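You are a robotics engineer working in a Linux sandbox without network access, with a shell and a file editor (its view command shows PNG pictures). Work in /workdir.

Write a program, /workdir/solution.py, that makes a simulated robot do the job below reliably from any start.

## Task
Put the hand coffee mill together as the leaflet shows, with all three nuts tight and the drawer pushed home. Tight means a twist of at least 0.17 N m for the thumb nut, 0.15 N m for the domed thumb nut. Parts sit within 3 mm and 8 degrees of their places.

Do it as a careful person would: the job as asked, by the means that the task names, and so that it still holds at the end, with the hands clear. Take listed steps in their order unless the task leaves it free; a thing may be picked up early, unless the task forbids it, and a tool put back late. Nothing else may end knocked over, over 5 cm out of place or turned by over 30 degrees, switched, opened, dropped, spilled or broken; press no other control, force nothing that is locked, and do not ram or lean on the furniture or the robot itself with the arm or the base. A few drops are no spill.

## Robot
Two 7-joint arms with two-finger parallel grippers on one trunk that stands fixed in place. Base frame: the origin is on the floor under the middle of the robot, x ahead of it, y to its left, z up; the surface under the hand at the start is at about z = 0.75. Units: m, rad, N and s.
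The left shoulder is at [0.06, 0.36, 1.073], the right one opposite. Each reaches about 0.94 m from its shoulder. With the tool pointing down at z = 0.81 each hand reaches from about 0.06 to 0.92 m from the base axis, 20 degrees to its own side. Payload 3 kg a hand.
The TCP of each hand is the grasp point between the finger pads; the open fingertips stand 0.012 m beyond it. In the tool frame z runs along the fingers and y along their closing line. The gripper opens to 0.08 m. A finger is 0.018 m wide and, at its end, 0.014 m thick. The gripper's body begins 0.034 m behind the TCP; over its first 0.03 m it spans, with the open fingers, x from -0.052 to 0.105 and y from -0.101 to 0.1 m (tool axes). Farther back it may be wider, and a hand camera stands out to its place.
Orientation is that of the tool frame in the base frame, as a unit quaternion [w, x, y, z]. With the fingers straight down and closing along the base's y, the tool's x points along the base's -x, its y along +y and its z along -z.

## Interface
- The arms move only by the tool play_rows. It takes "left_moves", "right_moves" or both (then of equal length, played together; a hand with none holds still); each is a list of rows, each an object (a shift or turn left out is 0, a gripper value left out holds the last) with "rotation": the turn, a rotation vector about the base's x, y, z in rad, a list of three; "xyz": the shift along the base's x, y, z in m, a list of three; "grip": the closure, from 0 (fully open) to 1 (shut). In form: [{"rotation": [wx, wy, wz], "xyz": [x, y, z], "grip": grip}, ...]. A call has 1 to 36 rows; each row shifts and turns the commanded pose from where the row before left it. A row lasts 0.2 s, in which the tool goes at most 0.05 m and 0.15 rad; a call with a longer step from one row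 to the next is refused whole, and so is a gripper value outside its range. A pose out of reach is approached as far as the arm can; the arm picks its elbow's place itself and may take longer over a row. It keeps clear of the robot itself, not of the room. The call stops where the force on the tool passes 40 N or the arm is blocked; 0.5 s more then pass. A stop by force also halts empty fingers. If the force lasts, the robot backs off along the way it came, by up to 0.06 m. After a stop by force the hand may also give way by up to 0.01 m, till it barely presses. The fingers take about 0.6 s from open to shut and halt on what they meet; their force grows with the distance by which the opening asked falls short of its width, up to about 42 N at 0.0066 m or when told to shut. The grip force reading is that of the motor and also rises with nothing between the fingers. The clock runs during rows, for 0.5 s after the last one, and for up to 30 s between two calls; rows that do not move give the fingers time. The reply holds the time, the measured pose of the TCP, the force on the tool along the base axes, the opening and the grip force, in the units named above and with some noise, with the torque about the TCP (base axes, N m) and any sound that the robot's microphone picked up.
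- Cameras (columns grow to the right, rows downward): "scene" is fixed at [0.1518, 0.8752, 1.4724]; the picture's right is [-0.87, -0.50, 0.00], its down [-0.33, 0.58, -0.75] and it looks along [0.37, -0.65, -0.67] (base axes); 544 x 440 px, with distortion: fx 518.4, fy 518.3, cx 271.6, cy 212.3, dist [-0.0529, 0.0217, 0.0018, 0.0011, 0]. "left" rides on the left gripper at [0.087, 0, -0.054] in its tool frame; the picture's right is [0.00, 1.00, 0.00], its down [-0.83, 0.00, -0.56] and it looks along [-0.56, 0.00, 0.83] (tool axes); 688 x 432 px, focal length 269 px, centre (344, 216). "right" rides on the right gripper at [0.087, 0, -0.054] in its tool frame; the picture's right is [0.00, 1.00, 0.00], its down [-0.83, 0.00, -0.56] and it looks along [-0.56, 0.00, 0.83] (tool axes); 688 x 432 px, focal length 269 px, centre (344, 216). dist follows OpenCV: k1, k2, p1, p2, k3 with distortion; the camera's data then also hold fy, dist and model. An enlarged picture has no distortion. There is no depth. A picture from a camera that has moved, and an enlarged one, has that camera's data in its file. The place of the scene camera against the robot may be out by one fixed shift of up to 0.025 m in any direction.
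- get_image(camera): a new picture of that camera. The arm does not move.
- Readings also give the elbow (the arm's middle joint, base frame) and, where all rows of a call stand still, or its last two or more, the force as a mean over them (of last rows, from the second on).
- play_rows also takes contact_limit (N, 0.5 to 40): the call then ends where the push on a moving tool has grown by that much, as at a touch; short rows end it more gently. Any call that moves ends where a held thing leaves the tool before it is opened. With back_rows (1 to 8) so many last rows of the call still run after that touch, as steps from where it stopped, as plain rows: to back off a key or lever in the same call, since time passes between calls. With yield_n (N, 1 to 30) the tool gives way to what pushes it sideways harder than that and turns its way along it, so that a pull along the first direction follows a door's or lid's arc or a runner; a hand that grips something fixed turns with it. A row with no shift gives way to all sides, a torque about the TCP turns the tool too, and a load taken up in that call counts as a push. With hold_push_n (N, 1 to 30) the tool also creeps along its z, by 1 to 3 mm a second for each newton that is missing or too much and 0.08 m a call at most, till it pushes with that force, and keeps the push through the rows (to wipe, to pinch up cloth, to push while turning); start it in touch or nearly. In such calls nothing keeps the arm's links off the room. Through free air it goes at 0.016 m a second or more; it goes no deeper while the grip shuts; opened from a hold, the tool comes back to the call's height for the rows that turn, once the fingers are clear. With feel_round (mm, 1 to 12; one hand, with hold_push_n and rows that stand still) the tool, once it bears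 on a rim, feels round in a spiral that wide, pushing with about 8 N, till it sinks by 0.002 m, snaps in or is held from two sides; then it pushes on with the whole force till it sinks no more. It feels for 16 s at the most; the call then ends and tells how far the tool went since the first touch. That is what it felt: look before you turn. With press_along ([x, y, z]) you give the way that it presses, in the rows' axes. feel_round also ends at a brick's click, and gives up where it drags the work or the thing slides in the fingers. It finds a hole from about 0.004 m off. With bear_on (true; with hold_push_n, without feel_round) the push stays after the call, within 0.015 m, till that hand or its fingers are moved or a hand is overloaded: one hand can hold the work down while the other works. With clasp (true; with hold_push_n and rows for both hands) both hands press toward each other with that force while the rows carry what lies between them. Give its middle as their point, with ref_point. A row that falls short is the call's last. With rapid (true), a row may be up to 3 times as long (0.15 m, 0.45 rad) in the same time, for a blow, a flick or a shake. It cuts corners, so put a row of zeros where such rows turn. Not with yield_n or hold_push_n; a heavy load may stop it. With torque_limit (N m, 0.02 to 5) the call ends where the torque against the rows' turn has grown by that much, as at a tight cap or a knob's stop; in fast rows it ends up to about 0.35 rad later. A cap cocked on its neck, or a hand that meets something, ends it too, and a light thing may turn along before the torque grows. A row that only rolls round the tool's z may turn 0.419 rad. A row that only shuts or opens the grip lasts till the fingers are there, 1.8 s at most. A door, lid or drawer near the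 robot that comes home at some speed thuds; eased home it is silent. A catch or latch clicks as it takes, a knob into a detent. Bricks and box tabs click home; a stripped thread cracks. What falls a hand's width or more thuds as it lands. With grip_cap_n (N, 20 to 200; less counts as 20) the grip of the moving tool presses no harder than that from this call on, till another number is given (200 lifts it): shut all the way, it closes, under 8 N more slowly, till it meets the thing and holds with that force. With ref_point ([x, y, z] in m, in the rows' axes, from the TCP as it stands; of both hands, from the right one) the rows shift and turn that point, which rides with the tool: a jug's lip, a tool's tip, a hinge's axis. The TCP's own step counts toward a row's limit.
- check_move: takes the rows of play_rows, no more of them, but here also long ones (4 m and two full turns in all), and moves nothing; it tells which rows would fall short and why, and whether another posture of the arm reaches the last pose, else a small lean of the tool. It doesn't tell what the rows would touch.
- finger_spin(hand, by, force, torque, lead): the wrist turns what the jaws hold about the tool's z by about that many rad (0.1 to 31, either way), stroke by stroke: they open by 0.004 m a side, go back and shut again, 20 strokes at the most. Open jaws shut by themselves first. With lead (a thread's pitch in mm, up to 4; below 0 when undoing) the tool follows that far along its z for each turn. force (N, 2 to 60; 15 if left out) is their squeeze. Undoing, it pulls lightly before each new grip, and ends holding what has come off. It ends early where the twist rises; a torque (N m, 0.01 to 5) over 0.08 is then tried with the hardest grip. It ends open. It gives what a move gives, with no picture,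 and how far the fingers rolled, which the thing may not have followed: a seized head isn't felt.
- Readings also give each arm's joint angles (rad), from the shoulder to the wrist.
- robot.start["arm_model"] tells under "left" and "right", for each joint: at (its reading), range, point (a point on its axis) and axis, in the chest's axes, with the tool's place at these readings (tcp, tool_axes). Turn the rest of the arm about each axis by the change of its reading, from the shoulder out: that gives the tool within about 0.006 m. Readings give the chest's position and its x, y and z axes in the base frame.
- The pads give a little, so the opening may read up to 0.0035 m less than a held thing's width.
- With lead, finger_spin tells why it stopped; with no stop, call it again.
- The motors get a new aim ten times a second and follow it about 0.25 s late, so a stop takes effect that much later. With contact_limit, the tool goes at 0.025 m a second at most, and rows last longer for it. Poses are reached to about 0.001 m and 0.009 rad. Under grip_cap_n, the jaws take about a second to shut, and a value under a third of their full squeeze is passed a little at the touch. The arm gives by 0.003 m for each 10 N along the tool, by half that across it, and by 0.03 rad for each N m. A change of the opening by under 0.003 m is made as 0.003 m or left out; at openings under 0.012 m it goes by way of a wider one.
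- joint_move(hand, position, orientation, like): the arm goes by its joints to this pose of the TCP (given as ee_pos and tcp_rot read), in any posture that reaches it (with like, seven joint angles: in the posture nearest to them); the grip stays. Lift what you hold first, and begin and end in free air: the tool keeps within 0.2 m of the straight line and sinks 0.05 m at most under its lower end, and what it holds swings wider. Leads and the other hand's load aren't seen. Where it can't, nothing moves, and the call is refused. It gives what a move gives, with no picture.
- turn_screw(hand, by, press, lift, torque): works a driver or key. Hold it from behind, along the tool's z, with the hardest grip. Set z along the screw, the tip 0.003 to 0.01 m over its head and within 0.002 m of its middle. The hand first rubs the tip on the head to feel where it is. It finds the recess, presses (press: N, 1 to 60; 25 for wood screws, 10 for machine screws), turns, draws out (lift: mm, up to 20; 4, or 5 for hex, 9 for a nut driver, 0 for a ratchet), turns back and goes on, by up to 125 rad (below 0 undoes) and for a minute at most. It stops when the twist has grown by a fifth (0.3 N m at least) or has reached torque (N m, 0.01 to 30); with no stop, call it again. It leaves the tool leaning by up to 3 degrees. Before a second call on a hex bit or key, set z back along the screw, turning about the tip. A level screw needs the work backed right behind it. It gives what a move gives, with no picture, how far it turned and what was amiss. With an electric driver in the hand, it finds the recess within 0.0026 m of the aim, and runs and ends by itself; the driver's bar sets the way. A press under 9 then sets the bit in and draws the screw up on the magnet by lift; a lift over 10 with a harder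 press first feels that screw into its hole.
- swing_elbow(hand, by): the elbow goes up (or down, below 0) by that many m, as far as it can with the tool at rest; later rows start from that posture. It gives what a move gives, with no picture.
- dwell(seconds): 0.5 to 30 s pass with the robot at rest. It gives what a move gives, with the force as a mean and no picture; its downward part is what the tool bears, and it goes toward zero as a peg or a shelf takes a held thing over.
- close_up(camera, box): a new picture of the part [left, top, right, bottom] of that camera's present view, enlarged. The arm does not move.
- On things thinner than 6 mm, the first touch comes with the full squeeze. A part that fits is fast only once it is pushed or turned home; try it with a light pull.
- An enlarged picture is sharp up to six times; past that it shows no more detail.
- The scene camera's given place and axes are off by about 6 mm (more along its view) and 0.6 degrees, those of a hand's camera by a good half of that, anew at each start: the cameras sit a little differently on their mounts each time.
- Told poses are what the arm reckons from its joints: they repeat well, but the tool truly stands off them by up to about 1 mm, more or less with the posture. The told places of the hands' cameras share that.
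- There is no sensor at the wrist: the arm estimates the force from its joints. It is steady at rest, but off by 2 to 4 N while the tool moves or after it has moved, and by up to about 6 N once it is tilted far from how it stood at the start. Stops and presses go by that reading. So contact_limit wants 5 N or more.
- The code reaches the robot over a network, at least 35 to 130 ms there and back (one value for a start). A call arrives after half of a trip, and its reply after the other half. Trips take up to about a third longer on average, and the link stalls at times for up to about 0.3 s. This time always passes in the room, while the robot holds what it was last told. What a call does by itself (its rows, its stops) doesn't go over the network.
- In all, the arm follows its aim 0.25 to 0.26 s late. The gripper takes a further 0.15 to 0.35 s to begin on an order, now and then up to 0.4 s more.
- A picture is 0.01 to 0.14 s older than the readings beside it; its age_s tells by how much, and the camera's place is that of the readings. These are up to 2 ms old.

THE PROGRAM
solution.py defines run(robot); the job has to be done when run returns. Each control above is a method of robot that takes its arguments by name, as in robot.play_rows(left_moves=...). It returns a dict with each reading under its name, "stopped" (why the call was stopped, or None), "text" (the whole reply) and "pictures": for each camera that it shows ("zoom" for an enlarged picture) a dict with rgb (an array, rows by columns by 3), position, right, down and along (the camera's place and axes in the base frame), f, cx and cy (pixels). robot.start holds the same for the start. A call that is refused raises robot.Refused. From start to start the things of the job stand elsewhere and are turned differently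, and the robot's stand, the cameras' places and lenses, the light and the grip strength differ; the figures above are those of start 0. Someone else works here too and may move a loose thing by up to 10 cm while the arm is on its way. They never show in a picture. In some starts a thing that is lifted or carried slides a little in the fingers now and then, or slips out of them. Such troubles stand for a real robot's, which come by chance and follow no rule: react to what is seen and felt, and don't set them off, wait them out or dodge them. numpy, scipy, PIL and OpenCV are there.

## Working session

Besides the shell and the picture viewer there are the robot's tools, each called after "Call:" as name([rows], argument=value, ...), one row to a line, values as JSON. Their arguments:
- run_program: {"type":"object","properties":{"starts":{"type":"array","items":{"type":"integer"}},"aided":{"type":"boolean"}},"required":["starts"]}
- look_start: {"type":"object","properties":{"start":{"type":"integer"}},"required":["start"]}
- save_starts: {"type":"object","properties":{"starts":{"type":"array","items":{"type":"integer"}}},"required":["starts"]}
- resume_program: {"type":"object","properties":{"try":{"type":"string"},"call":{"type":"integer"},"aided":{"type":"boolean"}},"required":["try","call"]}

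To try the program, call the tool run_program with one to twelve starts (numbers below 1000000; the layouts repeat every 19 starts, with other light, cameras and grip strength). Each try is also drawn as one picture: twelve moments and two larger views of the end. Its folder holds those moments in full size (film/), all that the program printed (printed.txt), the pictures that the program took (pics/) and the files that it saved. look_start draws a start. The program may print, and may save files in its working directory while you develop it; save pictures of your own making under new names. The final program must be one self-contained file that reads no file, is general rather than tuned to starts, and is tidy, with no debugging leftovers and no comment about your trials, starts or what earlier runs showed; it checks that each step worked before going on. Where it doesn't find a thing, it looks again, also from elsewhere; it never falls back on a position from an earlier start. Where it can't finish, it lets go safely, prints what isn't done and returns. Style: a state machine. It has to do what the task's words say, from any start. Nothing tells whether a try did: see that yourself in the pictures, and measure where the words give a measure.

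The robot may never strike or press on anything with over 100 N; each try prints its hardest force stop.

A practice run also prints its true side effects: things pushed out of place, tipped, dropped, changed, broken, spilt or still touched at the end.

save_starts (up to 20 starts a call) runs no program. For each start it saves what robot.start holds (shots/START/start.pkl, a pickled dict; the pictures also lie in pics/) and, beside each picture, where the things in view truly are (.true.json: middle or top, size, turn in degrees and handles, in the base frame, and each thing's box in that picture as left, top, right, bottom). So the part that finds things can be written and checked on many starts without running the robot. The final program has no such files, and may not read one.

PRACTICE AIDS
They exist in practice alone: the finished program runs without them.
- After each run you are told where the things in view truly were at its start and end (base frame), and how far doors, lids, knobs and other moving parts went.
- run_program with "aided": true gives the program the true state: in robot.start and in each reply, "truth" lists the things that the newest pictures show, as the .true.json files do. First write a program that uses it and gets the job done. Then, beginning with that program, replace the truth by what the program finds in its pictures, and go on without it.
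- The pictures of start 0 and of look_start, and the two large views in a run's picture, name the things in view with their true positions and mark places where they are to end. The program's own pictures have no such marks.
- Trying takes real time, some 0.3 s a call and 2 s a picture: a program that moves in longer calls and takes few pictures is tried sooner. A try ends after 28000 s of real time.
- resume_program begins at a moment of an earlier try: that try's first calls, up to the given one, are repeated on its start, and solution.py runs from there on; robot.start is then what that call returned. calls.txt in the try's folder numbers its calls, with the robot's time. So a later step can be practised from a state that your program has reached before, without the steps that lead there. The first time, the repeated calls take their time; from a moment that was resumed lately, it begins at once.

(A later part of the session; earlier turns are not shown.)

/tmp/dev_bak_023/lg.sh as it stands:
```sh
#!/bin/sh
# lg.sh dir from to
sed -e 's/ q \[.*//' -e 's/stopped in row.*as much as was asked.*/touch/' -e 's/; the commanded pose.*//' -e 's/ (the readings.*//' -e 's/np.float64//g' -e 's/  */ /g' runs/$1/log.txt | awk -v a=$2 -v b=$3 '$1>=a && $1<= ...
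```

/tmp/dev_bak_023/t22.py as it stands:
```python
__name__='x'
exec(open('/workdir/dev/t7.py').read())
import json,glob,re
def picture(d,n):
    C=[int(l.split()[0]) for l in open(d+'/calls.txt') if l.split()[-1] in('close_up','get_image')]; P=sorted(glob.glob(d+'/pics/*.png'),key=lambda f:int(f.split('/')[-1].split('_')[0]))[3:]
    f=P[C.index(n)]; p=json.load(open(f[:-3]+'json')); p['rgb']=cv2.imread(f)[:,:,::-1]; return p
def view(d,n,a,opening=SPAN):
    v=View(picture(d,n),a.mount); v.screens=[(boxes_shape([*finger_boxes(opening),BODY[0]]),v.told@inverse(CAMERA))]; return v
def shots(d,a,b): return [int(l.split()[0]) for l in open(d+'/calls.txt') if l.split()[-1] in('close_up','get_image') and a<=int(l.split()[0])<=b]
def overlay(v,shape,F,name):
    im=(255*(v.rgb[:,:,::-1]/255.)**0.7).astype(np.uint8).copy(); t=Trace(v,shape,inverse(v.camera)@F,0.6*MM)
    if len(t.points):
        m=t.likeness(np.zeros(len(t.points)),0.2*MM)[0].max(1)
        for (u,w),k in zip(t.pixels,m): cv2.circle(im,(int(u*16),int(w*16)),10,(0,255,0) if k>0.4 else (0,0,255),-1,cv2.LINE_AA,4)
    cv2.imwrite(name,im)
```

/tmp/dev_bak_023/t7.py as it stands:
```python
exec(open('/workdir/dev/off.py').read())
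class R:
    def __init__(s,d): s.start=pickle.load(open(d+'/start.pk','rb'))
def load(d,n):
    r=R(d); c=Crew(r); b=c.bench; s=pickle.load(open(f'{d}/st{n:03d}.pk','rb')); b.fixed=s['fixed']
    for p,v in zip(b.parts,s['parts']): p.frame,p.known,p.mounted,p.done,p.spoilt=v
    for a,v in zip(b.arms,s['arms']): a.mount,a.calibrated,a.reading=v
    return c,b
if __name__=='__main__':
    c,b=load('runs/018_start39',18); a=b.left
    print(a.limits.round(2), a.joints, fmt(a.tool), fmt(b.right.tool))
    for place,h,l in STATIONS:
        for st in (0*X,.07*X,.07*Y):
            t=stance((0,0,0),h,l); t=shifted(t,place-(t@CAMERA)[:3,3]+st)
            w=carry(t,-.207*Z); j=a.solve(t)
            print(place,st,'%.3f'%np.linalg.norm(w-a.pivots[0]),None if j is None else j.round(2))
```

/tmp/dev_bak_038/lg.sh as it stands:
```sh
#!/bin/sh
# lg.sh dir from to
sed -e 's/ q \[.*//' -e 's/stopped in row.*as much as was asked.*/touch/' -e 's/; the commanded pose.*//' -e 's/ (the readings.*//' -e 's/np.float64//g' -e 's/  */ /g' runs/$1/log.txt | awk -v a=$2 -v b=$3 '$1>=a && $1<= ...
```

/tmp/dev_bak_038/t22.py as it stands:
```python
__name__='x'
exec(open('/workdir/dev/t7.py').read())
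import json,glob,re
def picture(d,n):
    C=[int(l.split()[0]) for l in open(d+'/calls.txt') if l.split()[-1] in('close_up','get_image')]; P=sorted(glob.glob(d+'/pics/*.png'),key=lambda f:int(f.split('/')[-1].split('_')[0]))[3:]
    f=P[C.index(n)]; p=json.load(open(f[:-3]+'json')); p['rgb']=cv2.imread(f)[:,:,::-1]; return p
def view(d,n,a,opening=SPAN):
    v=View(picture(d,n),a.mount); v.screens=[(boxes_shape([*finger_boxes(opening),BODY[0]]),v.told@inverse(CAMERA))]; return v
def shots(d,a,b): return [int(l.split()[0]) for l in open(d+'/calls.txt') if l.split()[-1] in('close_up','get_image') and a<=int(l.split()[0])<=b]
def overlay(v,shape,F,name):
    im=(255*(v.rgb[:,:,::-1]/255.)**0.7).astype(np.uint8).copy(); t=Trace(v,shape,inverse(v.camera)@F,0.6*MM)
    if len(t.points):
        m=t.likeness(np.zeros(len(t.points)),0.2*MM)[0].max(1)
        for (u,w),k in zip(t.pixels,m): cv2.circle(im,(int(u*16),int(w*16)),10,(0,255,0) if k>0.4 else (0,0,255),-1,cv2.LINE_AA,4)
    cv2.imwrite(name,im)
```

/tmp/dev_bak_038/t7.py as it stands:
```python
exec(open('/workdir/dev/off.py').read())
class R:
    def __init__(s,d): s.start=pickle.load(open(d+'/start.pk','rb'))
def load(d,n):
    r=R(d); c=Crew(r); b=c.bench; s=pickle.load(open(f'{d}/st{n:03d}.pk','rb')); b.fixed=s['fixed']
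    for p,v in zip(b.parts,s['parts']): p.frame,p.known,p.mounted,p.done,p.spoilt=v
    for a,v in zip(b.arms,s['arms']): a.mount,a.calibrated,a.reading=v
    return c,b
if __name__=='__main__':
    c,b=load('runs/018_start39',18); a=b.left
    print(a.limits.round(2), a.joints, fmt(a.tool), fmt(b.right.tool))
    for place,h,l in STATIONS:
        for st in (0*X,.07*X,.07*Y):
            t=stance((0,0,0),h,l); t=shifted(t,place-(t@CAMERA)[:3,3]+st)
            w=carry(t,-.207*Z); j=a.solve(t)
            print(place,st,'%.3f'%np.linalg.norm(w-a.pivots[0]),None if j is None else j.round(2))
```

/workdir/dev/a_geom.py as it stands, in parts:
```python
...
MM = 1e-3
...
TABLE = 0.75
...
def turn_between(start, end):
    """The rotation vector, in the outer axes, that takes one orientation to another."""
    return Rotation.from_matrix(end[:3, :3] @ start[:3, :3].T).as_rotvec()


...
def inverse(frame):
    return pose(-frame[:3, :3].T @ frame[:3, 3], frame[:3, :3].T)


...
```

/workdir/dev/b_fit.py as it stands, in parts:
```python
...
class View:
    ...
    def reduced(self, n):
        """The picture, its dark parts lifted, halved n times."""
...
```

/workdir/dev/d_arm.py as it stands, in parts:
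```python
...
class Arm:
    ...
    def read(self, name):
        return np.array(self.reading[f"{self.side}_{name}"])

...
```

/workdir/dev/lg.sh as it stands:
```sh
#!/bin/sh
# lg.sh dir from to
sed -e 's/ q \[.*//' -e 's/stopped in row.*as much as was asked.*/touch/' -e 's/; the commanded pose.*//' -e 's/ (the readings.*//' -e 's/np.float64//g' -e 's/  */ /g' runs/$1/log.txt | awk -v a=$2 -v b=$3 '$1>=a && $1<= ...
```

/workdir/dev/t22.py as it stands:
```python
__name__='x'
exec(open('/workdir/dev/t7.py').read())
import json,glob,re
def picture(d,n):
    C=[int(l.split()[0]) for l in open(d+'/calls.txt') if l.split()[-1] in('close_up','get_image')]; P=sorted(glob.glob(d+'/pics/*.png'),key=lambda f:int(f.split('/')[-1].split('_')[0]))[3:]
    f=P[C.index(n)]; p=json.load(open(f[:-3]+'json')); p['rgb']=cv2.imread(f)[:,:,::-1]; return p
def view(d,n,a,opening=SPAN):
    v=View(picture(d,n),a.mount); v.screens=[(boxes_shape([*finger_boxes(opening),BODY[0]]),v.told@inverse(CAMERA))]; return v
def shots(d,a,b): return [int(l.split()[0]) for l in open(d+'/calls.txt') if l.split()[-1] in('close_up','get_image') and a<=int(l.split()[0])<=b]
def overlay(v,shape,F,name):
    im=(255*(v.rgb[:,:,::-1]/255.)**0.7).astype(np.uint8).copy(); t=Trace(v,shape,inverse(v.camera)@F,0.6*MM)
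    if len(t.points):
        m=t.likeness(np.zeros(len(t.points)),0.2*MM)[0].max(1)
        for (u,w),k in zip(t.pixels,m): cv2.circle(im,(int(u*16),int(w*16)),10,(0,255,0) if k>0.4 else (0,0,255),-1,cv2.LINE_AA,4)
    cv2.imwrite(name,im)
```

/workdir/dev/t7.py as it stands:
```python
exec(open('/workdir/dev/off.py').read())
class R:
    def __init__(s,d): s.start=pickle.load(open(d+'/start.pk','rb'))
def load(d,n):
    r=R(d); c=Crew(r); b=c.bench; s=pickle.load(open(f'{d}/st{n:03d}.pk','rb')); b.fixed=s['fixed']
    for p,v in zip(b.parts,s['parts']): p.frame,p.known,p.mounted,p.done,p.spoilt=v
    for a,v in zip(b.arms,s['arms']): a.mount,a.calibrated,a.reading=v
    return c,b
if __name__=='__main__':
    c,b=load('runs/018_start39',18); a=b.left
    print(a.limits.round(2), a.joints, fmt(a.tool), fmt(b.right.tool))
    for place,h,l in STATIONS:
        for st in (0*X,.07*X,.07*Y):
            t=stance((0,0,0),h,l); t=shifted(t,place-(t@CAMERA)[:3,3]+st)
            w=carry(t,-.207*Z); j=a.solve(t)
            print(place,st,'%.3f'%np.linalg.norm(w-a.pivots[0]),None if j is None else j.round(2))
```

```bash
cd /workdir; sh dev/lg.sh 039_start99 120 420 190 | head -120; cat /tmp/t23a.txt
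```

```text
 130.2 c53 fit d001 match case met 0.67 d [-0.2 -0.1 0.6] [-0. -0. -0.] [694.0 292.8 750.5] y56.7 t0.0
 132.6 c55 feel short 0.0 F [0.4, 0.1, -1.0] side [-0.3 -0.5 0. ]
 136.8 c59 grip 49.6 32.4
 137.6 c61 fit d002 match case met 0.71 d [-0.9 0.9 -0.2] [ 0. -0.1 -0.2] [693.8 292.9 754.5] y56.5 t0.7
 137.6 c61 CARRY case
 140.0 c62 SET_DOWN case
 140.0 c63 fit d003 match case met 0.69 d [-0.4 -0.6 -0.1] [-0. -0.1 -0. ] [662.7 263.5 768.0] y-2.7 t0.6
 143.5 c67 feel short 0.9 F [0.2, 0.1, -7.0] side [0.5 0.1 0.9]
 144.7 c68 grip 60.5 0.1
 145.8 c70 fit d004 match case met 0.62 d [ 0.4 -0.5 0.5] [0. 0. 0.3] [664.2 262.7 750.5] y-2.7 t0.0
 145.8 c70 PLAN case
 145.8 c70 PLAN case
 145.8 c70 move left spindle at [624.2 599.0 749.9] y-14.3 t0.2 h-1.8>-1.6 lean 0.00>0.00 fit cpu 0.4
 145.8 c70 GRASP spindle
 154.4 c72 fit d005 match spindle met 0.65 d [0.6 0.4 0.8] [ 0. -0.1 0.1] [624.8 599.3 750.7] y-14.2 t0.1
 156.8 c74 feel short 0.8 F [1.0, 0.7, 0.2] side [-0.5 0.6 0.8]
 160.2 c78 grip 9.9 31.6
 161.1 c80 fit d006 match spindle met 0.62 d [-0.5 0.1 -0.6] [-0.2 -0.2 0. ] [624.9 599.8 770.0] y-14.2 t0.3
 161.1 c80 CARRY spindle
 163.8 c81 call play_rows 2.7s stopped in row 10 (left hand): the held thing left the tool
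 163.8 c81 travel: the part slipped out of the fingers from [625.0 599.0 858.7] y75.6 t179.7 h-1.82 [-0.34, 0.49, -0.07, 1.97, 0.05, 0.68, -2.26] to [664.8 261.5 949.1] y87.2 t179.6 h-1.62 n
 163.8 c81 SETBACK the part slipped out of the fingers
 163.8 c81 RECOVER spindle
 163.8 c81 PLAN spindle
 163.8 c81 FIND spindle
 171.7 c85 make_out d007 spindle met 0.60 [649.8 384.7 750.0] y-6.9 t0.1 -> [641.7 444.7 767.5] y5.1 t90.3
 171.7 c85 PLAN spindle
 171.7 c85 move left spindle at [641.7 444.7 767.5] y5.1 t90.3 h1.7>1.7 lean 0.55>0.46 to [634.3 638.1 767.7] y-4.2 t95.4 cpu 1.8
 171.7 c85 GRASP spindle
 181.0 c87 fit d008 match spindle met 0.57 d [ 0.2 -0.1 0.4] [ 0.1 0. -0.3] rel [-30.7 180.7 17.4] y7.3 t90.3
 181.0 c87 fit d009 match spindle met 0.57 d [ 0.2 -0.2 0.8] [ 0.2 0. -0.3] rel [-30.7 180.5 17.7] y7.0 t90.5
 183.5 c89 feel short -0.0 F [2.6, -1.8, -0.3] side [ 0.6 -0.2 -0. ]
 186.9 c93 grip 9.3 32.0
 187.8 c95 fit d010 match spindle met 0.57 d [-1.5 -1.2 -0.4] [-0.1 -0. 0.4] rel [-32.8 178.8 37.0] y8.2 t90.1
 187.8 c95 fit d011 match spindle met 0.56 d [-1.1 4.8 -1.5] [1.7 0.2 0.4] rel [-32.7 184.9 29.0] y4.9 t91.9
 187.8 c95 fit d012 match spindle met 0.51 d [-0.3 0.8 -0.5] [0.2 0. 0.3] rel [-31.8 180.9 22.9] y7.5 t90.4
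 187.8 c95 fit d013 match spindle met 0.45 d [-0.4 0.6 1.6] [-0.8 -0.1 0.6] rel [-31.9 180.7 19.1] y9.6 t89.5
 187.8 c95 fit d014 match spindle met 0.52 d [-0.8 0.1 -0.8] [ 0.3 0. -0. ] rel [-32.0 179.3 26.4] y19.4 t83.6
 187.8 c95 fit d015 match spindle met 0.60 d [-2.2 -0.3 0.7] [-0.6 -0.1 0.7] rel [-33.6 179.3 48.4] y-3.0 t96.5
 187.8 c95 fit d016 match spindle met 0.46 d [-0.5 2.8 -1.8] [ 1.1 0.1 -0. ] rel [-31.4 179.3 12.9] y32.0 t75.9
 187.8 c95 fit d017 match spindle met 0.60 d [-2.7 -0.2 -0.4] [ 0. -0.3 1. ] rel [-33.9 177.2 59.9] y-17.3 t105.7
 187.8 c95 fit d018 match spindle met 0.59 d [ -0.7 2.4 -10.2] [4. 0.4 0.4] rel [-32.2 182.4 27.3] y0.7 t94.3
 187.8 c95 fit d019 match spindle met 0.47 d [-0.6 1.2 -6.5] [1.6 0.1 0.5] rel [-32.0 181.3 23.9] y5.2 t91.8
 187.8 c95 fit d020 match spindle met 0.48 d [-0.7 2. -2. ] [0.1 0. 0.6] rel [-32.2 182.1 21.5] y8.0 t90.4
 187.8 c95 fit d021 match spindle met 0.49 d [-0.2 0.3 2.7] [-2.2 -0.2 0.2] rel [-31.7 180.4 20.2] y11.9 t88.0
 187.8 c95 fit d022 match spindle met 0.48 d [-0.4 0.5 -7.6] [2.5 0.3 0.4] rel [-31.7 179.7 19.6] y15.7 t85.9
 187.8 c95 fit d023 match spindle met 0.61 d [ -1.7 4.3 -11.8] [6.5 0.4 1.3] rel [-33.3 184.0 35.9] y-14.0 t103.6
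 187.8 c95 fit d024 match spindle met 0.61 d [-0.6 8.9 -2.8] [ 3.6 0.2 -0.3] rel [-31.8 185.4 11.9] y27.9 t78.4
 187.8 c95 fit d025 match spindle met 0.62 d [-3.2 0.2 -1.8] [ 0.8 -0.4 1.6] rel [-34.4 177.7 58.5] y-18.0 t106.5
 187.8 c95 CARRY spindle
 192.0 c96 SET_DOWN spindle
 192.0 c97 fit d026 match spindle met 0.56 d [ 1.9 -0.1 -2.9] [ 0.8 0.2 -1.1] [637.5 638.6 778.7] y-7.4 t96.4
 192.0 c97 fit d027 match spindle met 0.68 d [ 1.4 0.6 -1.4] [ 1.2 0.1 -0.4] [637.0 639.4 773.2] y-7.3 t96.8
 195.6 c101 feel short 5.6 F [2.6, 0.1, -2.2] side [-1. 0.2 5.6]
 196.7 c102 grip 19.2 0.1
 197.8 c103 PLAN spindle
 197.8 c103 FIND spindle
 204.1 c107 make_out d028 spindle met 0.57 [634.1 638.2 767.7] y-4.2 t95.6 -> [635.7 631.5 768.7] y-149.9 t97.1
 204.1 c107 PLAN spindle
 204.1 c107 move left spindle at [635.7 631.5 768.7] y-149.9 t97.1 h-1.5>-1.6 lean 0.80>-0.89 fit cpu 0.5
 204.1 c107 GRASP spindle
 209.8 c109 fit d029 match spindle met 0.58 d [-0.4 -0.8 0.4] [-0.3 -0.1 0.3] [635.3 630.7 769.1] y-150.8 t96.8
 209.8 c109 fit d030 match spindle met 0.58 d [-0.4 -0.8 0.4] [-0.3 -0.1 0.3] [635.3 630.7 769.1] y-150.7 t96.8
 212.3 c111 feel short 0.6 F [-0.3, -0.3, 2.2] side [0.1 0.3 0.6]
 215.7 c115 grip 9.3 32.2
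 216.6 c117 fit d031 match spindle met 0.60 d [-0. 0.2 -0.1] [0.5 0. 0.1] [634.1 630.7 788.9] y-149.3 t97.2
 216.6 c117 fit d032 match spindle met 0.57 d [-0.2 0.5 4. ] [-1.7 -0.1 0.1] [634.0 631.0 786.1] y-156.5 t95.0
 216.6 c117 fit d033 match spindle met 0.48 d [-0.5 2. 4.1] [ 0.8 0.1 -0.1] [633.7 632.5 779.2] y-148.4 t97.5
 216.6 c117 fit d034 match spindle met 0.32 d [-0.7 1.3 0.4] [ 0.1 0. -0.1] [633.4 631.8 769.5] y-150.6 t96.8
 216.6 c117 fit d035 match spindle met 0.54 d [-0. 1.1 -4.3] [-1.2 -0.1 -0.1] [634.3 630.3 793.9] y-135.5 t102.3
 216.6 c117 fit d036 match spindle met 0.55 d [-0.1 0.7 3.8] [3.1 0.2 0. ] [633.9 631.4 783.7] y-164.2 t92.9
 216.6 c117 fit d037 match spindle met 0.42 d [ 0.2 2.5 -4.5] [-0.5 0.1 -0.4] [634.7 628.6 804.6] y-120.3 t111.7
 216.6 c117 fit d038 match spindle met 0.54 d [-0.7 1.5 0.6] [1.1 0.1 0.4] [633.4 631.0 769.2] y156.9 t82.3
 216.6 c117 fit d039 match spindle met 0.60 d [-0. 0.2 -0. ] [0.6 0. 0. ] [634.1 630.7 789.0] y-149.0 t97.2
 216.6 c117 fit d040 match spindle met 0.60 d [-0. 0.2 6.6] [0.3 0. 0. ] [634.1 630.7 788.6] y-149.9 t97.0
 216.6 c117 fit d041 match spindle met 0.60 d [-0.1 0.4 14.2] [2.2 0.2 0. ] [634.1 630.9 789.3] y-144.1 t98.9
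 216.6 c117 fit d042 match spindle met 0.47 d [-0.7 5.4 6.8] [-2.5 -0.2 -0.1] [633.4 635.9 775.9] y-159.5 t94.2
 216.6 c117 fit d043 match spindle met 0.60 d [-0.1 1.6 -7.7] [-3.9 -0.3 0. ] [634.1 630.7 790.4] y-142.1 t99.7
 216.6 c117 fit d044 match spindle met 0.57 d [-0.1 0.4 5.5] [4.6 0.4 0.1] [634.0 631.1 785.4] y-158.6 t94.4
 216.6 c117 fit d045 match spindle met 0.52 d [ -0.1 4. -12.4] [-6.1 -0.4 -0.3] [634.5 630.1 796.7] y-128.4 t106.1
 216.6 c117 fit d046 match spindle met 0.47 d [-0.6 2.6 8.2] [5.4 0.5 0.3] [633.5 632.1 776.8] y171.8 t86.6
 216.6 c117 CARRY spindle
 221.2 c118 SEAT spindle
 221.2 c119 fit d047 match spindle met 0.54 d [1.3 0.1 0.5] [ 0.3 -0.6 -0. ] rel [1.5 0.6 110.3] y105.1 t0.7
 221.2 c119 fit d048 match spindle met 0.33 d [1.5 1.3 1.5] [ 0.8 -0.6 -0. ] rel [1.7 1.8 104.3] y105.1 t1.2
 221.2 c119 fit d049 match spindle met 0.33 d [0.3 1. 2. ] [-0.7 0.6 0. ] rel [0.5 1.5 97.7] y105.1 t0.8
 221.2 c119 fit d050 match spindle met 0.31 d [-0.3 0.5 0. ] [-0.6 1. 0. ] rel [-0.1 1.0 89.8] y105.1 t1.0
 221.2 c119 fit d051 match spindle met 0.49 d [ 1.3 -0.5 0.2] [ 0.5 -0.2 -0. ] rel [1.4 9.2 109.9] y105.3 t7.6
 221.2 c119 fit d052 match spindle met 0.57 d [ 1. 1.7 -0.6] [-0.3 -0.2 0. ] rel [1.2 -7.0 110.3] y105.2 t7.0
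 221.2 c119 fit d053 match spindle met 0.42 d [ 2.6 -0.5 -0.4] [-0.4 -1.4 -0.4] rel [2.7 20.7 110.8] y105.7 t15.4
 221.2 c119 fit d054 match spindle met 0.47 d [ 0.3 4.7 -3.2] [ 0.5 0.3 -0.1] rel [0.5 -15.1 110.7] y105.5 t14.8
 221.2 c119 fit d055 match spindle met 0.45 d [ 1.1 -3.6 -0.1] [-1.7 -0.6 -0. ] rel [1.5 -3.1 109.7] y105.1 t1.6
 221.2 c119 fit d056 match spindle met 0.46 d [ 0.7 -2.7 6.8] [-0.6 -0. -0. ] rel [1.0 -2.2 109.6] y105.1 t0.4
 221.2 c119 fit d057 match spindle met 0.39 d [0.3 1.6 7.6] [4.1 0.4 0. ] rel [0.4 2.1 103.3] y105.1 t4.3
 221.2 c119 fit d058 match spindle met 0.32 d [ 4.1 -0.2 -6.1] [-1.3 -2.6 -0. ] rel [4.4 0.5 83.6] y105.1 t2.9
 221.2 c119 fit d059 match spindle met 0.53 d [ 0.9 -6.1 0.5] [-1.5 -0.2 -0. ] rel [1.3 3.6 110.2] y105.2 t5.6
 221.2 c119 fit d060 match spindle met 0.57 d [ 1. 1.9 -0.6] [-0.2 -0.2 0. ] rel [1.2 -6.8 110.3] y105.2 t6.9
 221.2 c119 fit d061 match spindle met 0.41 d [ 2.1 4.4 -3.2] [-1.1 -1. -0.3] rel [2.0 25.5 107.9] y105.6 t14.6
 221.2 c119 fit d062 match spindle met 0.54 d [ 0.6 9.1 -3.6] [ 5.1 -0. -0. ] rel [0.6 -10.7 110.3] y105.2 t10.2
 221.2 c120 fit d063 sight_case case met 0.59 d [-2.2 -2.3 -0.1] [0.1 0. 0.9] [662.0 260.4 750.4] y-1.7 t0.1
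 223.1 c122 fit d064 match spindle met 0.61 d [-0.3 -0.6 0. ] [-0.2 -0.1 0. ] rel [-0.6 -0.7 110.6] y104.8 t0.4
 223.1 c122 fit d065 match spindle met 0.34 d [-0.2 -1.5 0.6] [-0.1 -0.4 0. ] rel [-0.4 -1.5 104.2] y104.8 t0.4
 223.1 c122 fit d066 match spindle met 0.37 d [1.1 1.3 1.5] [-1.3 -1. 0. ] rel [0.8 1.2 98.0] y104.8 t1.7
 223.1 c122 fit d067 match spindle met 0.33 d [-0.7 0.1 -1.1] [-0.6 0.3 -0. ] rel [-0.9 -0.0 89.5] y104.8 t0.9
 223.1 c122 fit d068 match spindle met 0.48 d [-0.2 -3.1 0.6] [-1.9 -0.3 -0. ] rel [-0.4 6.1 111.3] y104.9 t4.8
 223.1 c122 fit d069 match spindle met 0.59 d [-0.4 4.1 -1.2] [ 2.3 0. -0. ] rel [-0.8 -5.2 110.3] y104.9 t4.8
 223.1 c122 fit d070 match spindle met 0.47 d [ 0.5 -1.7 -0. ] [ 1. -0.7 -0.2] rel [0.2 19.0 112.4] y105.4 t16.3
 223.1 c122 fit d071 match spindle met 0.48 d [-0.8 0.8 -1.7] [-0.2 0.3 -0.1] rel [-1.0 -19.7 112.5] y105.4 t15.8
 223.1 c122 fit d072 match spindle met 0.61 d [-0.4 -1.3 -0. ] [-0.8 -0.1 0. ] rel [-0.6 -1.4 110.5] y104.8 t1.0
 223.1 c122 fit d073 match spindle met 0.61 d [-0.4 -1.3 7. ] [-0.7 -0.1 0. ] rel [-0.6 -1.3 110.5] y104.8 t0.9
 223.1 c122 fit d074 match spindle met 0.37 d [1.2 1. 1.4] [-1.5 -1. 0. ] rel [0.9 1.0 98.0] y104.8 t1.9
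 223.1 c122 fit d075 match spindle met 0.33 d [ 3.5 1.2 -3.6] [ 0.6 -3. 0. ] rel [3.3 1.2 87.0] y104.8 t2.9
 223.1 c122 fit d076 match spindle met 0.60 d [-0.6 -9.5 -0.1] [-6.6 0. 0. ] rel [-0.6 -0.3 110.6] y104.8 t0.0
 223.1 c122 fit d077 match spindle met 0.61 d [-0.2 6.4 -0.2] [ 2.2 -0.1 -0. ] rel [-0.6 -2.8 111.3] y104.9 t4.9
 223.1 c122 fit d078 match spindle met 0.47 d [ 0.6 -1.7 -0.1] [ 1.1 -0.8 -0.2] rel [0.3 19.0 112.4] y105.4 t16.4
 223.1 c122 fit d079 match spindle met 0.60 d [-0.1 15.7 -3.9] [11.2 -0.2 -0. ] rel [-0.8 -4.8 110.3] y104.8 t4.4
 223.1 c123 fit d080 sight_case case met 0.74 d [-0.7 -2.3 -0.5] [ 0.1 -0. 1. ] [661.3 258.1 749.9] y-0.7 t0.1
 228.6 c127 feel short -0.1 F [1.2, -1.2, -3.7] side [ 0.3 0.3 -0.1]
 228.6 c128 fit d081 match spindle met 0.54 d [-0. 0.7 0.1] [0.7 0.1 0. ] rel [0.6 0.9 71.0] y105.2 t0.7
 228.6 c128 fit d082 match spindle met 0.40 d [ 0.7 -1.2 0.8] [ 0.5 -0.6 -0. ] rel [1.3 -1.0 64.7] y105.2 t0.9
spindle [ 0.99  0.   -0.13] | ok r t98 fit 4s || ok l t98 fit 3s || ok l t98 fit 3s
ring burr [-0. -0. -1.] | ok l t180 > l t90 > l t1 fit 11s || ok l t180 > l t64 > l t0 fit 13s || ok l t180 > l t64 > l t0 fit 12s
ring burr [-0.42  0.91 -0.  ] | ok r t90 > l t0 fit 4s || ok l t90 > l t0 fit 3s || ok l t90 > l t90 > l t0 fit 13s
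ring burr [-0.42 -0.91 -0.  ] | ok l t90 > l t0 fit 3s || ok l t90 > l t1 fit 3s || ok l t90 > l t0 fit 3s
ring burr [-0.09 -1.   -0.  ] | ok l t90 > l t0 fit 3s || ok r t90 > l t0 fit 4s || ok l t90 > l t0 fit 3s
first thumb nut [ 0. -0. -1.] | ok l t180 > r t90 fit 8s || ok l t180 > l t90 fit 6s || ok l t180 > l t90 fit 5s
first thumb nut [0.   0.81 0.59] | ok r t54 > l t54 fit 21s || ok l t54 fit 5s || ok l t54 > l t54 fit 29s
first thumb nut [-0.76  0.65  0.  ] | ok l t90 > l t54 fit 8s || ok l t90 fit 3s || ok l t90 > l t55 fit 6s
domed nut [-0.07 -0.02 -1.  ] | ok l t176 > l t176 > l t90 fit 67s || ok l t176 > l t90 fit 8s || ok l t176 > l t90 > l t0 fit 9s
domed nut [-0.54  0.84 -0.  ] | ok r t90 > l t89 fit 12s || ok l t90 fit 4s || ok l t90 > l t91 fit 8s
collar [ 0.82 -0.57 -0.  ] | ok r t90 fit 5s || ok r t90 fit 5s || ok l t90 fit 4s
```

View /workdir/runs/039_start99/film.png

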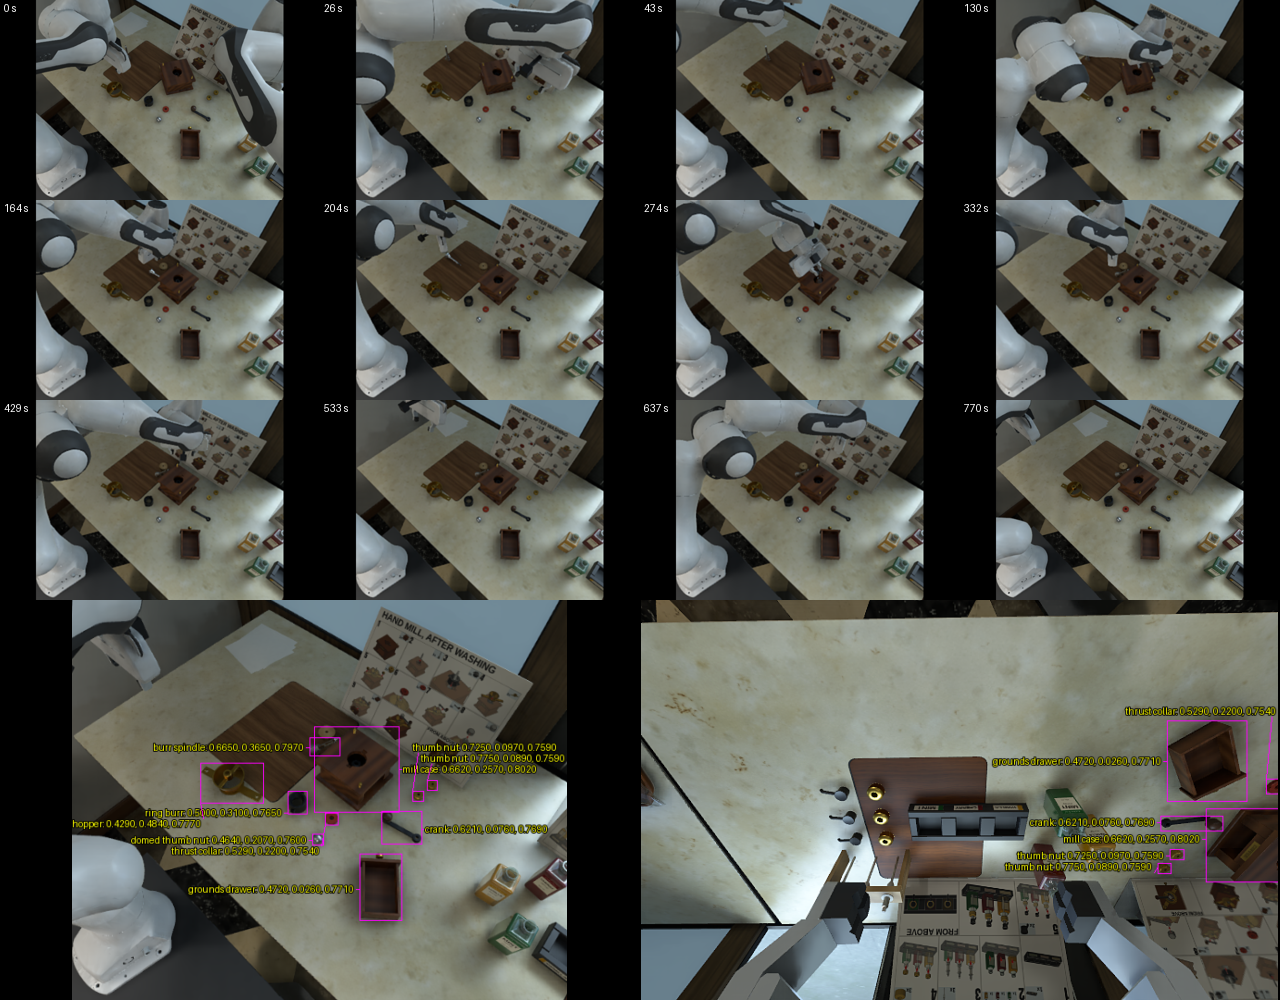

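```bash
cd /workdir && sh dev/lg.sh 039_start99 228 800 170 | grep -v "match spindle" | head -70; grep "match spindle" runs/039_start99/log.txt | awk '$1>228' | awk '{k=$2; if(!(k in m)||$8>m[k]){m[k]=$8;l[k]=$0}} END{for(k in l)print l[k]}' | sort -n | cut -c1-150
```

```text
 228.6 c127 feel short -0.1 F [1.2, -1.2, -3.7] side [ 0.3 0.3 -0.1]
 228.6 c129 fit d097 sight_case case met 0.62 d [ 0.2 -0.2 0.2] [-0. -0. 0.6] [661.5 258.0 750.1] y-0.1 t0.0
 233.1 c133 feel short 12.3 F [3.0, -0.6, -2.9] side [-0.2 -0.4 12.3]
 250.2 c134 wriggle short 9.9 F [4.2, -1.6, 6.0] side [-2.3 1.5 9.9]
 251.0 c137 fit d114 sight_case case met 0.65 d [-0.3 0.1 -0.1] [-0. -0. -0.8] [661.2 258.0 750.0] y-0.8 t0.0
 252.8 c140 fit d122 sight_case case met 0.66 d [ 0.2 -0.2 0.2] [0. 0.1 0.4] [661.5 257.9 750.2] y-0.5 t0.1
 257.1 c144 feel short 11.9 F [2.0, 0.3, -2.3] side [ 0.6 0.8 11.9]
 274.2 c145 wriggle short 9.8 F [4.9, -0.1, 3.7] side [ 0.1 -1.5 9.8]
 275.0 c148 fit d139 sight_case case met 0.62 d [-0. 0.1 -0.3] [-0. -0.1 -0.3] [661.5 257.9 749.9] y-0.7 t0.1
 279.4 c152 feel short 12.2 F [3.8, 0.1, -2.0] side [ 0.7 0.3 12.2]
 296.5 c153 wriggle short 9.4 F [1.2, -0.9, 3.7] side [0.1 2.6 9.4]
 297.3 c154 SETBACK the spindle will not go in
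 297.3 c154 RECOVER spindle
 298.4 c155 CARRY spindle
 302.1 c156 SET_DOWN spindle
 305.6 c161 feel short 0.5 F [2.1, -0.8, -2.7] side [ 0.2 -0.3 0.5]
 306.8 c162 grip 19.5 0.1
 307.9 c164 PLAN spindle
 307.9 c164 move left spindle at [641.0 577.3 749.7] y102.2 t0.3 h-2.7>3.1 lean -0.00>-0.00 fit cpu 0.4
 307.9 c164 GRASP spindle
 315.3 c168 feel short 0.0 F [0.1, -1.0, 0.1] side [-0.1 -0.9 0.1]
 318.8 c172 grip 9.9 32.1
 319.8 c174 CARRY spindle
 322.6 c175 call play_rows 2.8s stopped in row 11 (left hand): the held thing left the tool
 322.6 c175 travel: the part slipped out of the fingers from [641.7 574.5 857.6] y27.5 t179.6 h-2.66 [-0.62, 0.52, 0.27, 1.95, -0.22, 0.69, -2.87] to [661.1 257.6 947.9] 
 322.6 c175 SETBACK the part slipped out of the fingers
 322.6 c175 RECOVER spindle
 322.6 c175 PLAN spindle
 322.6 c175 FIND spindle
 331.9 c179 make_out d145 spindle met 0.27 [654.4 355.9 750.0] y83.1 t0.3 -> [654.9 413.5 764.9] y18.9 t91.0
 361.7 c191 spot spindle 0.16 [815.6 458.3 767.1] y-84.6 t97.7 | 0.12 [816.1 434.7 767.9] y-85.0 t97.7 | 0.11 [821.1 149.4 767.4] y87.2 t97.7 tint [[0.05, 0.03], [0.05, 0
 361.7 c191 spot spindle 0.09 [629.2 344.7 865.5] y88.2 t90.2 | 0.08 [631.1 344.2 890.7] y91.8 t91.1 | 0.08 [583.9 372.2 855.9] y-87.7 t98.7 tint [[0.26, -0.14], [0.37, -
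 378.6 c193 call swing_elbow 1.3s None 
 382.0 c196 make_out d146 spindle met 0.22 [815.6 458.3 767.1] y-84.6 t97.7 -> [827.4 443.1 765.2] y-81.9 t98.0
 390.3 c200 make_out d147 spindle met 0.32 [816.1 434.7 767.9] y-85.0 t97.7 -> [814.8 436.3 769.4] y-82.7 t98.9
 412.8 c212 spot spindle 0.17 [593.0 371.0 767.7] y-88.8 t97.7 | 0.15 [832.1 366.5 766.8] y-178.9 t97.7 | 0.14 [580.2 370.6 767.5] y-86.2 t97.7 tint [[0.06, -0.09], [0.09
 412.8 c212 spot spindle 0.18 [738.3 365.2 848.3] y-90.2 t96.6 | 0.12 [576.5 358.4 892.7] y-91.4 t95.2 | 0.12 [732.2 365.3 855.6] y-85.6 t99.5 tint [[-0.0, 0.01], [0.0, 0
 432.2 c216 make_out d148 spindle met 0.21 [738.3 365.2 848.3] y-90.2 t96.6 -> [766.2 320.0 828.5] y-16.9 t15.1
 439.9 c220 make_out d149 spindle met 0.27 [593.0 371.0 767.7] y-88.8 t97.7 -> [603.7 314.3 753.3] y0.5 t4.7
 448.8 c224 make_out d150 spindle met 0.23 [832.1 366.5 766.8] y-178.9 t97.7 -> [799.9 365.4 864.8] y-165.8 t176.6
 448.8 c224 SETBACK the spindle is nowhere to be seen
 448.8 c224 RECOVER spindle
 448.8 c224 PLAN spindle
 448.8 c224 SURVEY spindle
 491.8 c260 spot case 0.31 [661.7 257.6 750.0] y-0.7 t0.1 | 0.08 [661.7 274.9 750.5] y89.5 t0.0 | 0.08 [661.5 205.0 750.3] y0.4 t0.0 tint [[0.22, 0.01], [0.37, -0.08]]
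 491.8 c260 orient [661.7 257.6 750.0] y-0.7 t0.0 tops [0.51, 0.42] fronts [46, -42, -13, 19]
 517.2 c269 calib left [ 3.93 -2.89 -14.17] [ 0.0007 -0.0086 0.0023] met 0.59 [661.5 257.3 749.3] y-0.6 t0.1
 517.2 c269 orient [661.5 257.3 749.3] y-0.6 t0.1 tops [0.59, 0.49] fronts [99, -9, -20, -32]
 517.2 c269 spot spindle 0.06 [501.0 308.7 749.5] y-0.0 t0.0 | 0.06 [850.9 92.8 752.5] y-0.0 t0.0 | 0.05 [846.2 138.5 749.7] y0.0 t0.0 tint [[-0.06, 0.13], [-0.05, -0.07]
 517.2 c269 spot bottle 0.29 [558.3 -243.6 744.7] y4.9 t0.0 | 0.27 [718.3 -247.9 745.4] y-4.4 t0.1 | 0.27 [718.0 -248.2 745.4] y84.6 t0.1 | 0.26 [627.6 -167.8 745.4] y6.3
 517.2 c269 spot spindle 0.06 [501.0 308.7 749.5] y-0.0 t0.0 | 0.06 [850.9 92.8 752.5] y-0.0 t0.0 | 0.05 [846.2 138.5 749.7] y0.0 t0.0 tint [[-0.06, 0.13], [-0.05, -0.07]
 517.2 c269 PLAN spindle
 517.2 c269 FIND spindle
 549.8 c281 spot spindle 0.17 [824.3 211.4 767.8] y88.9 t97.7 | 0.14 [821.7 377.9 766.7] y-87.0 t97.7 | 0.13 [820.9 426.1 767.4] y-87.0 t97.7 tint [[0.04, 0.02], [0.04, 0
 549.8 c281 spot spindle 0.17 [727.6 175.5 853.9] y86.6 t93.6 | 0.13 [745.7 220.5 853.9] y-179.2 t91.3 | 0.12 [746.8 334.1 865.7] y-179.3 t96.2 tint [[-0.04, 0.08], [0.0,
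 569.4 c285 make_out d151 spindle met 0.29 [727.6 175.5 853.9] y86.6 t93.6 -> [724.6 240.3 947.1] y169.6 t150.3
 577.5 c289 make_out d152 spindle met 0.24 [824.3 211.4 767.8] y88.9 t97.7 -> [833.9 250.2 751.3] y-11.7 t15.6
 585.5 c293 make_out d153 spindle met 0.22 [821.7 377.9 766.7] y-87.0 t97.7 -> [848.9 278.1 752.8] y0.7 t16.8
 585.5 c293 SETBACK the spindle is nowhere to be seen
 585.5 c293 RECOVER spindle
 585.5 c293 PLAN spindle
 585.5 c293 FIND spindle
 608.5 c305 spot spindle 0.15 [821.3 425.0 767.8] y-87.7 t97.7 | 0.13 [821.9 479.5 765.5] y-88.6 t97.8 | 0.12 [831.3 82.1 767.9] y92.6 t97.7 tint [[0.06, 0.03], [0.04, 0.
 608.5 c305 spot spindle 0.10 [740.0 339.7 856.6] y-90.4 t104.5 | 0.08 [742.4 344.2 869.3] y-87.5 t97.2 | 0.07 [568.2 335.6 893.9] y-85.3 t96.0 tint [[-0.01, 0.02], [0.0,
 628.9 c309 make_out d154 spindle met 0.30 [821.9 479.5 765.5] y-88.6 t97.8 -> [813.9 480.5 769.0] y-157.8 t99.4
 637.0 c313 make_out d155 spindle met 0.26 [831.3 82.1 767.9] y92.6 t97.7 -> [827.2 138.3 748.6] y-28.4 t4.9
 645.5 c317 make_out d156 spindle met 0.31 [821.3 425.0 767.8] y-87.7 t97.7 -> [817.0 430.7 764.4] y-79.4 t94.1
 645.5 c317 SETBACK the spindle is nowhere to be seen
 645.5 c317 RECOVER spindle
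 645.5 c317 PLAN spindle
 228.6 c128    fit d085 match spindle met 0.56 d [ 0.2 -0.8  1.1] [-0.1 -0.1 -0. ] rel [0.7 8.7 72.1] y105.3 t6.8
 251.0 c136    fit d113 match spindle met 0.58 d [ 0.6  2.5 -0. ] [ 2.2 -0.4  0.1] rel [0.4 -17.1 71.3] y106.6 t13.1
 252.8 c139    fit d121 match spindle met 0.67 d [ 1.2 -1.6  1. ] [-1.7 -0.9 -0.2] rel [0.8 18.0 74.2] y105.5 t13.8
 275.0 c147    fit d123 match spindle met 0.59 d [-0.8  0.2  2.1] [-0.3  0.7  0. ] rel [-2.8 0.0 70.1] y104.2 t1.2
 302.1 c157    fit d140 match spindle met 0.63 d [-1.1 -2.4  2.7] [-1.8  0.7 -0. ] [639.8 577.4 767.0] y102.4 t2.0
 307.9 c164    fit d142 match spindle met 0.61 d [-0.3 -2.1 -0.3] [-0.2 -0.3 -0.1] [641.0 577.3 749.7] y102.2 t0.3
 312.9 c166    fit d143 match spindle met 0.65 d [ 0.9 -2.3  0.1] [ 0.1 -0.   0.2] [641.9 575.0 749.7] y102.5 t0.3
 319.8 c174    fit d144 match spindle met 0.68 d [-0.9  0.3  0. ] [ 0.1  0.6 -0. ] [641.2 574.9 769.6] y102.5 t0.2
```

```bash
cd /workdir && cat > dev/t35.py <<'E'
exec(open('/workdir/dev/t22.py').read())
d='runs/039_start99'; c,b=load(d,269); p=b.spindle
A=[view(d,n,b.left) for n in shots(d,0,40)][:18]; B=[view(d,n,b.left) for n in shots(d,225,260)][:18]
out=[]
for a,v in zip(A[::3],B[::3]):
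    print(np.round((inverse(a.told)@v.told)[:3,3]/MM,1),turn_between(a.told,v.told).round(4))
    lens=np.array([[v.f,0,v.centre[0]],[0,v.f,v.centre[1]],[0,0,1]])
    rays,eye=v.camera[:3,:3]@np.linalg.inv(lens),v.camera[:3,3]
    warp=lens@a.camera[:3,:3].T@(rays-np.outer(eye-a.camera[:3,3],rays[2])/(eye[2]-TABLE))
    old=cv2.warpPerspective(a.reduced(0),warp,v.rgb.shape[1::-1],flags=cv2.WARP_INVERSE_MAP|cv2.INTER_LINEAR,borderMode=cv2.BORDER_REPLICATE)
    new=v.reduced(0); k=np.ones((3,3))
    diff=np.maximum(new-cv2.dilate(old,k),cv2.erode(old,k)-new).max(2).clip(0)
    out.append(np.hstack([(255*new[:,:,::-1]).astype(np.uint8),cv2.cvtColor((diff*2500).clip(0,255).astype(np.uint8),cv2.COLOR_GRAY2BGR)]))
cv2.imwrite('/tmp/m1.png',np.vstack([out[0],out[1],out[4]]))
E
OMP_NUM_THREADS=1 python3 dev/t35.py
```

```text
[-0.1  1.1 -0.4] [-0.0028  0.0014  0.0078]
[ 0.8 -0.   0.3] [ 0.0038 -0.006   0.0025]
[-1.4 -0.6 -1.1] [0.004  0.0012 0.0043]
[-0.4 -0.2  2.2] [-0.0002  0.0015 -0.0002]
[1.  0.8 0.2] [-0.0038 -0.0017 -0.0033]
[0.6 0.1 0.1] [ 0.0024  0.0068 -0.0013]
```

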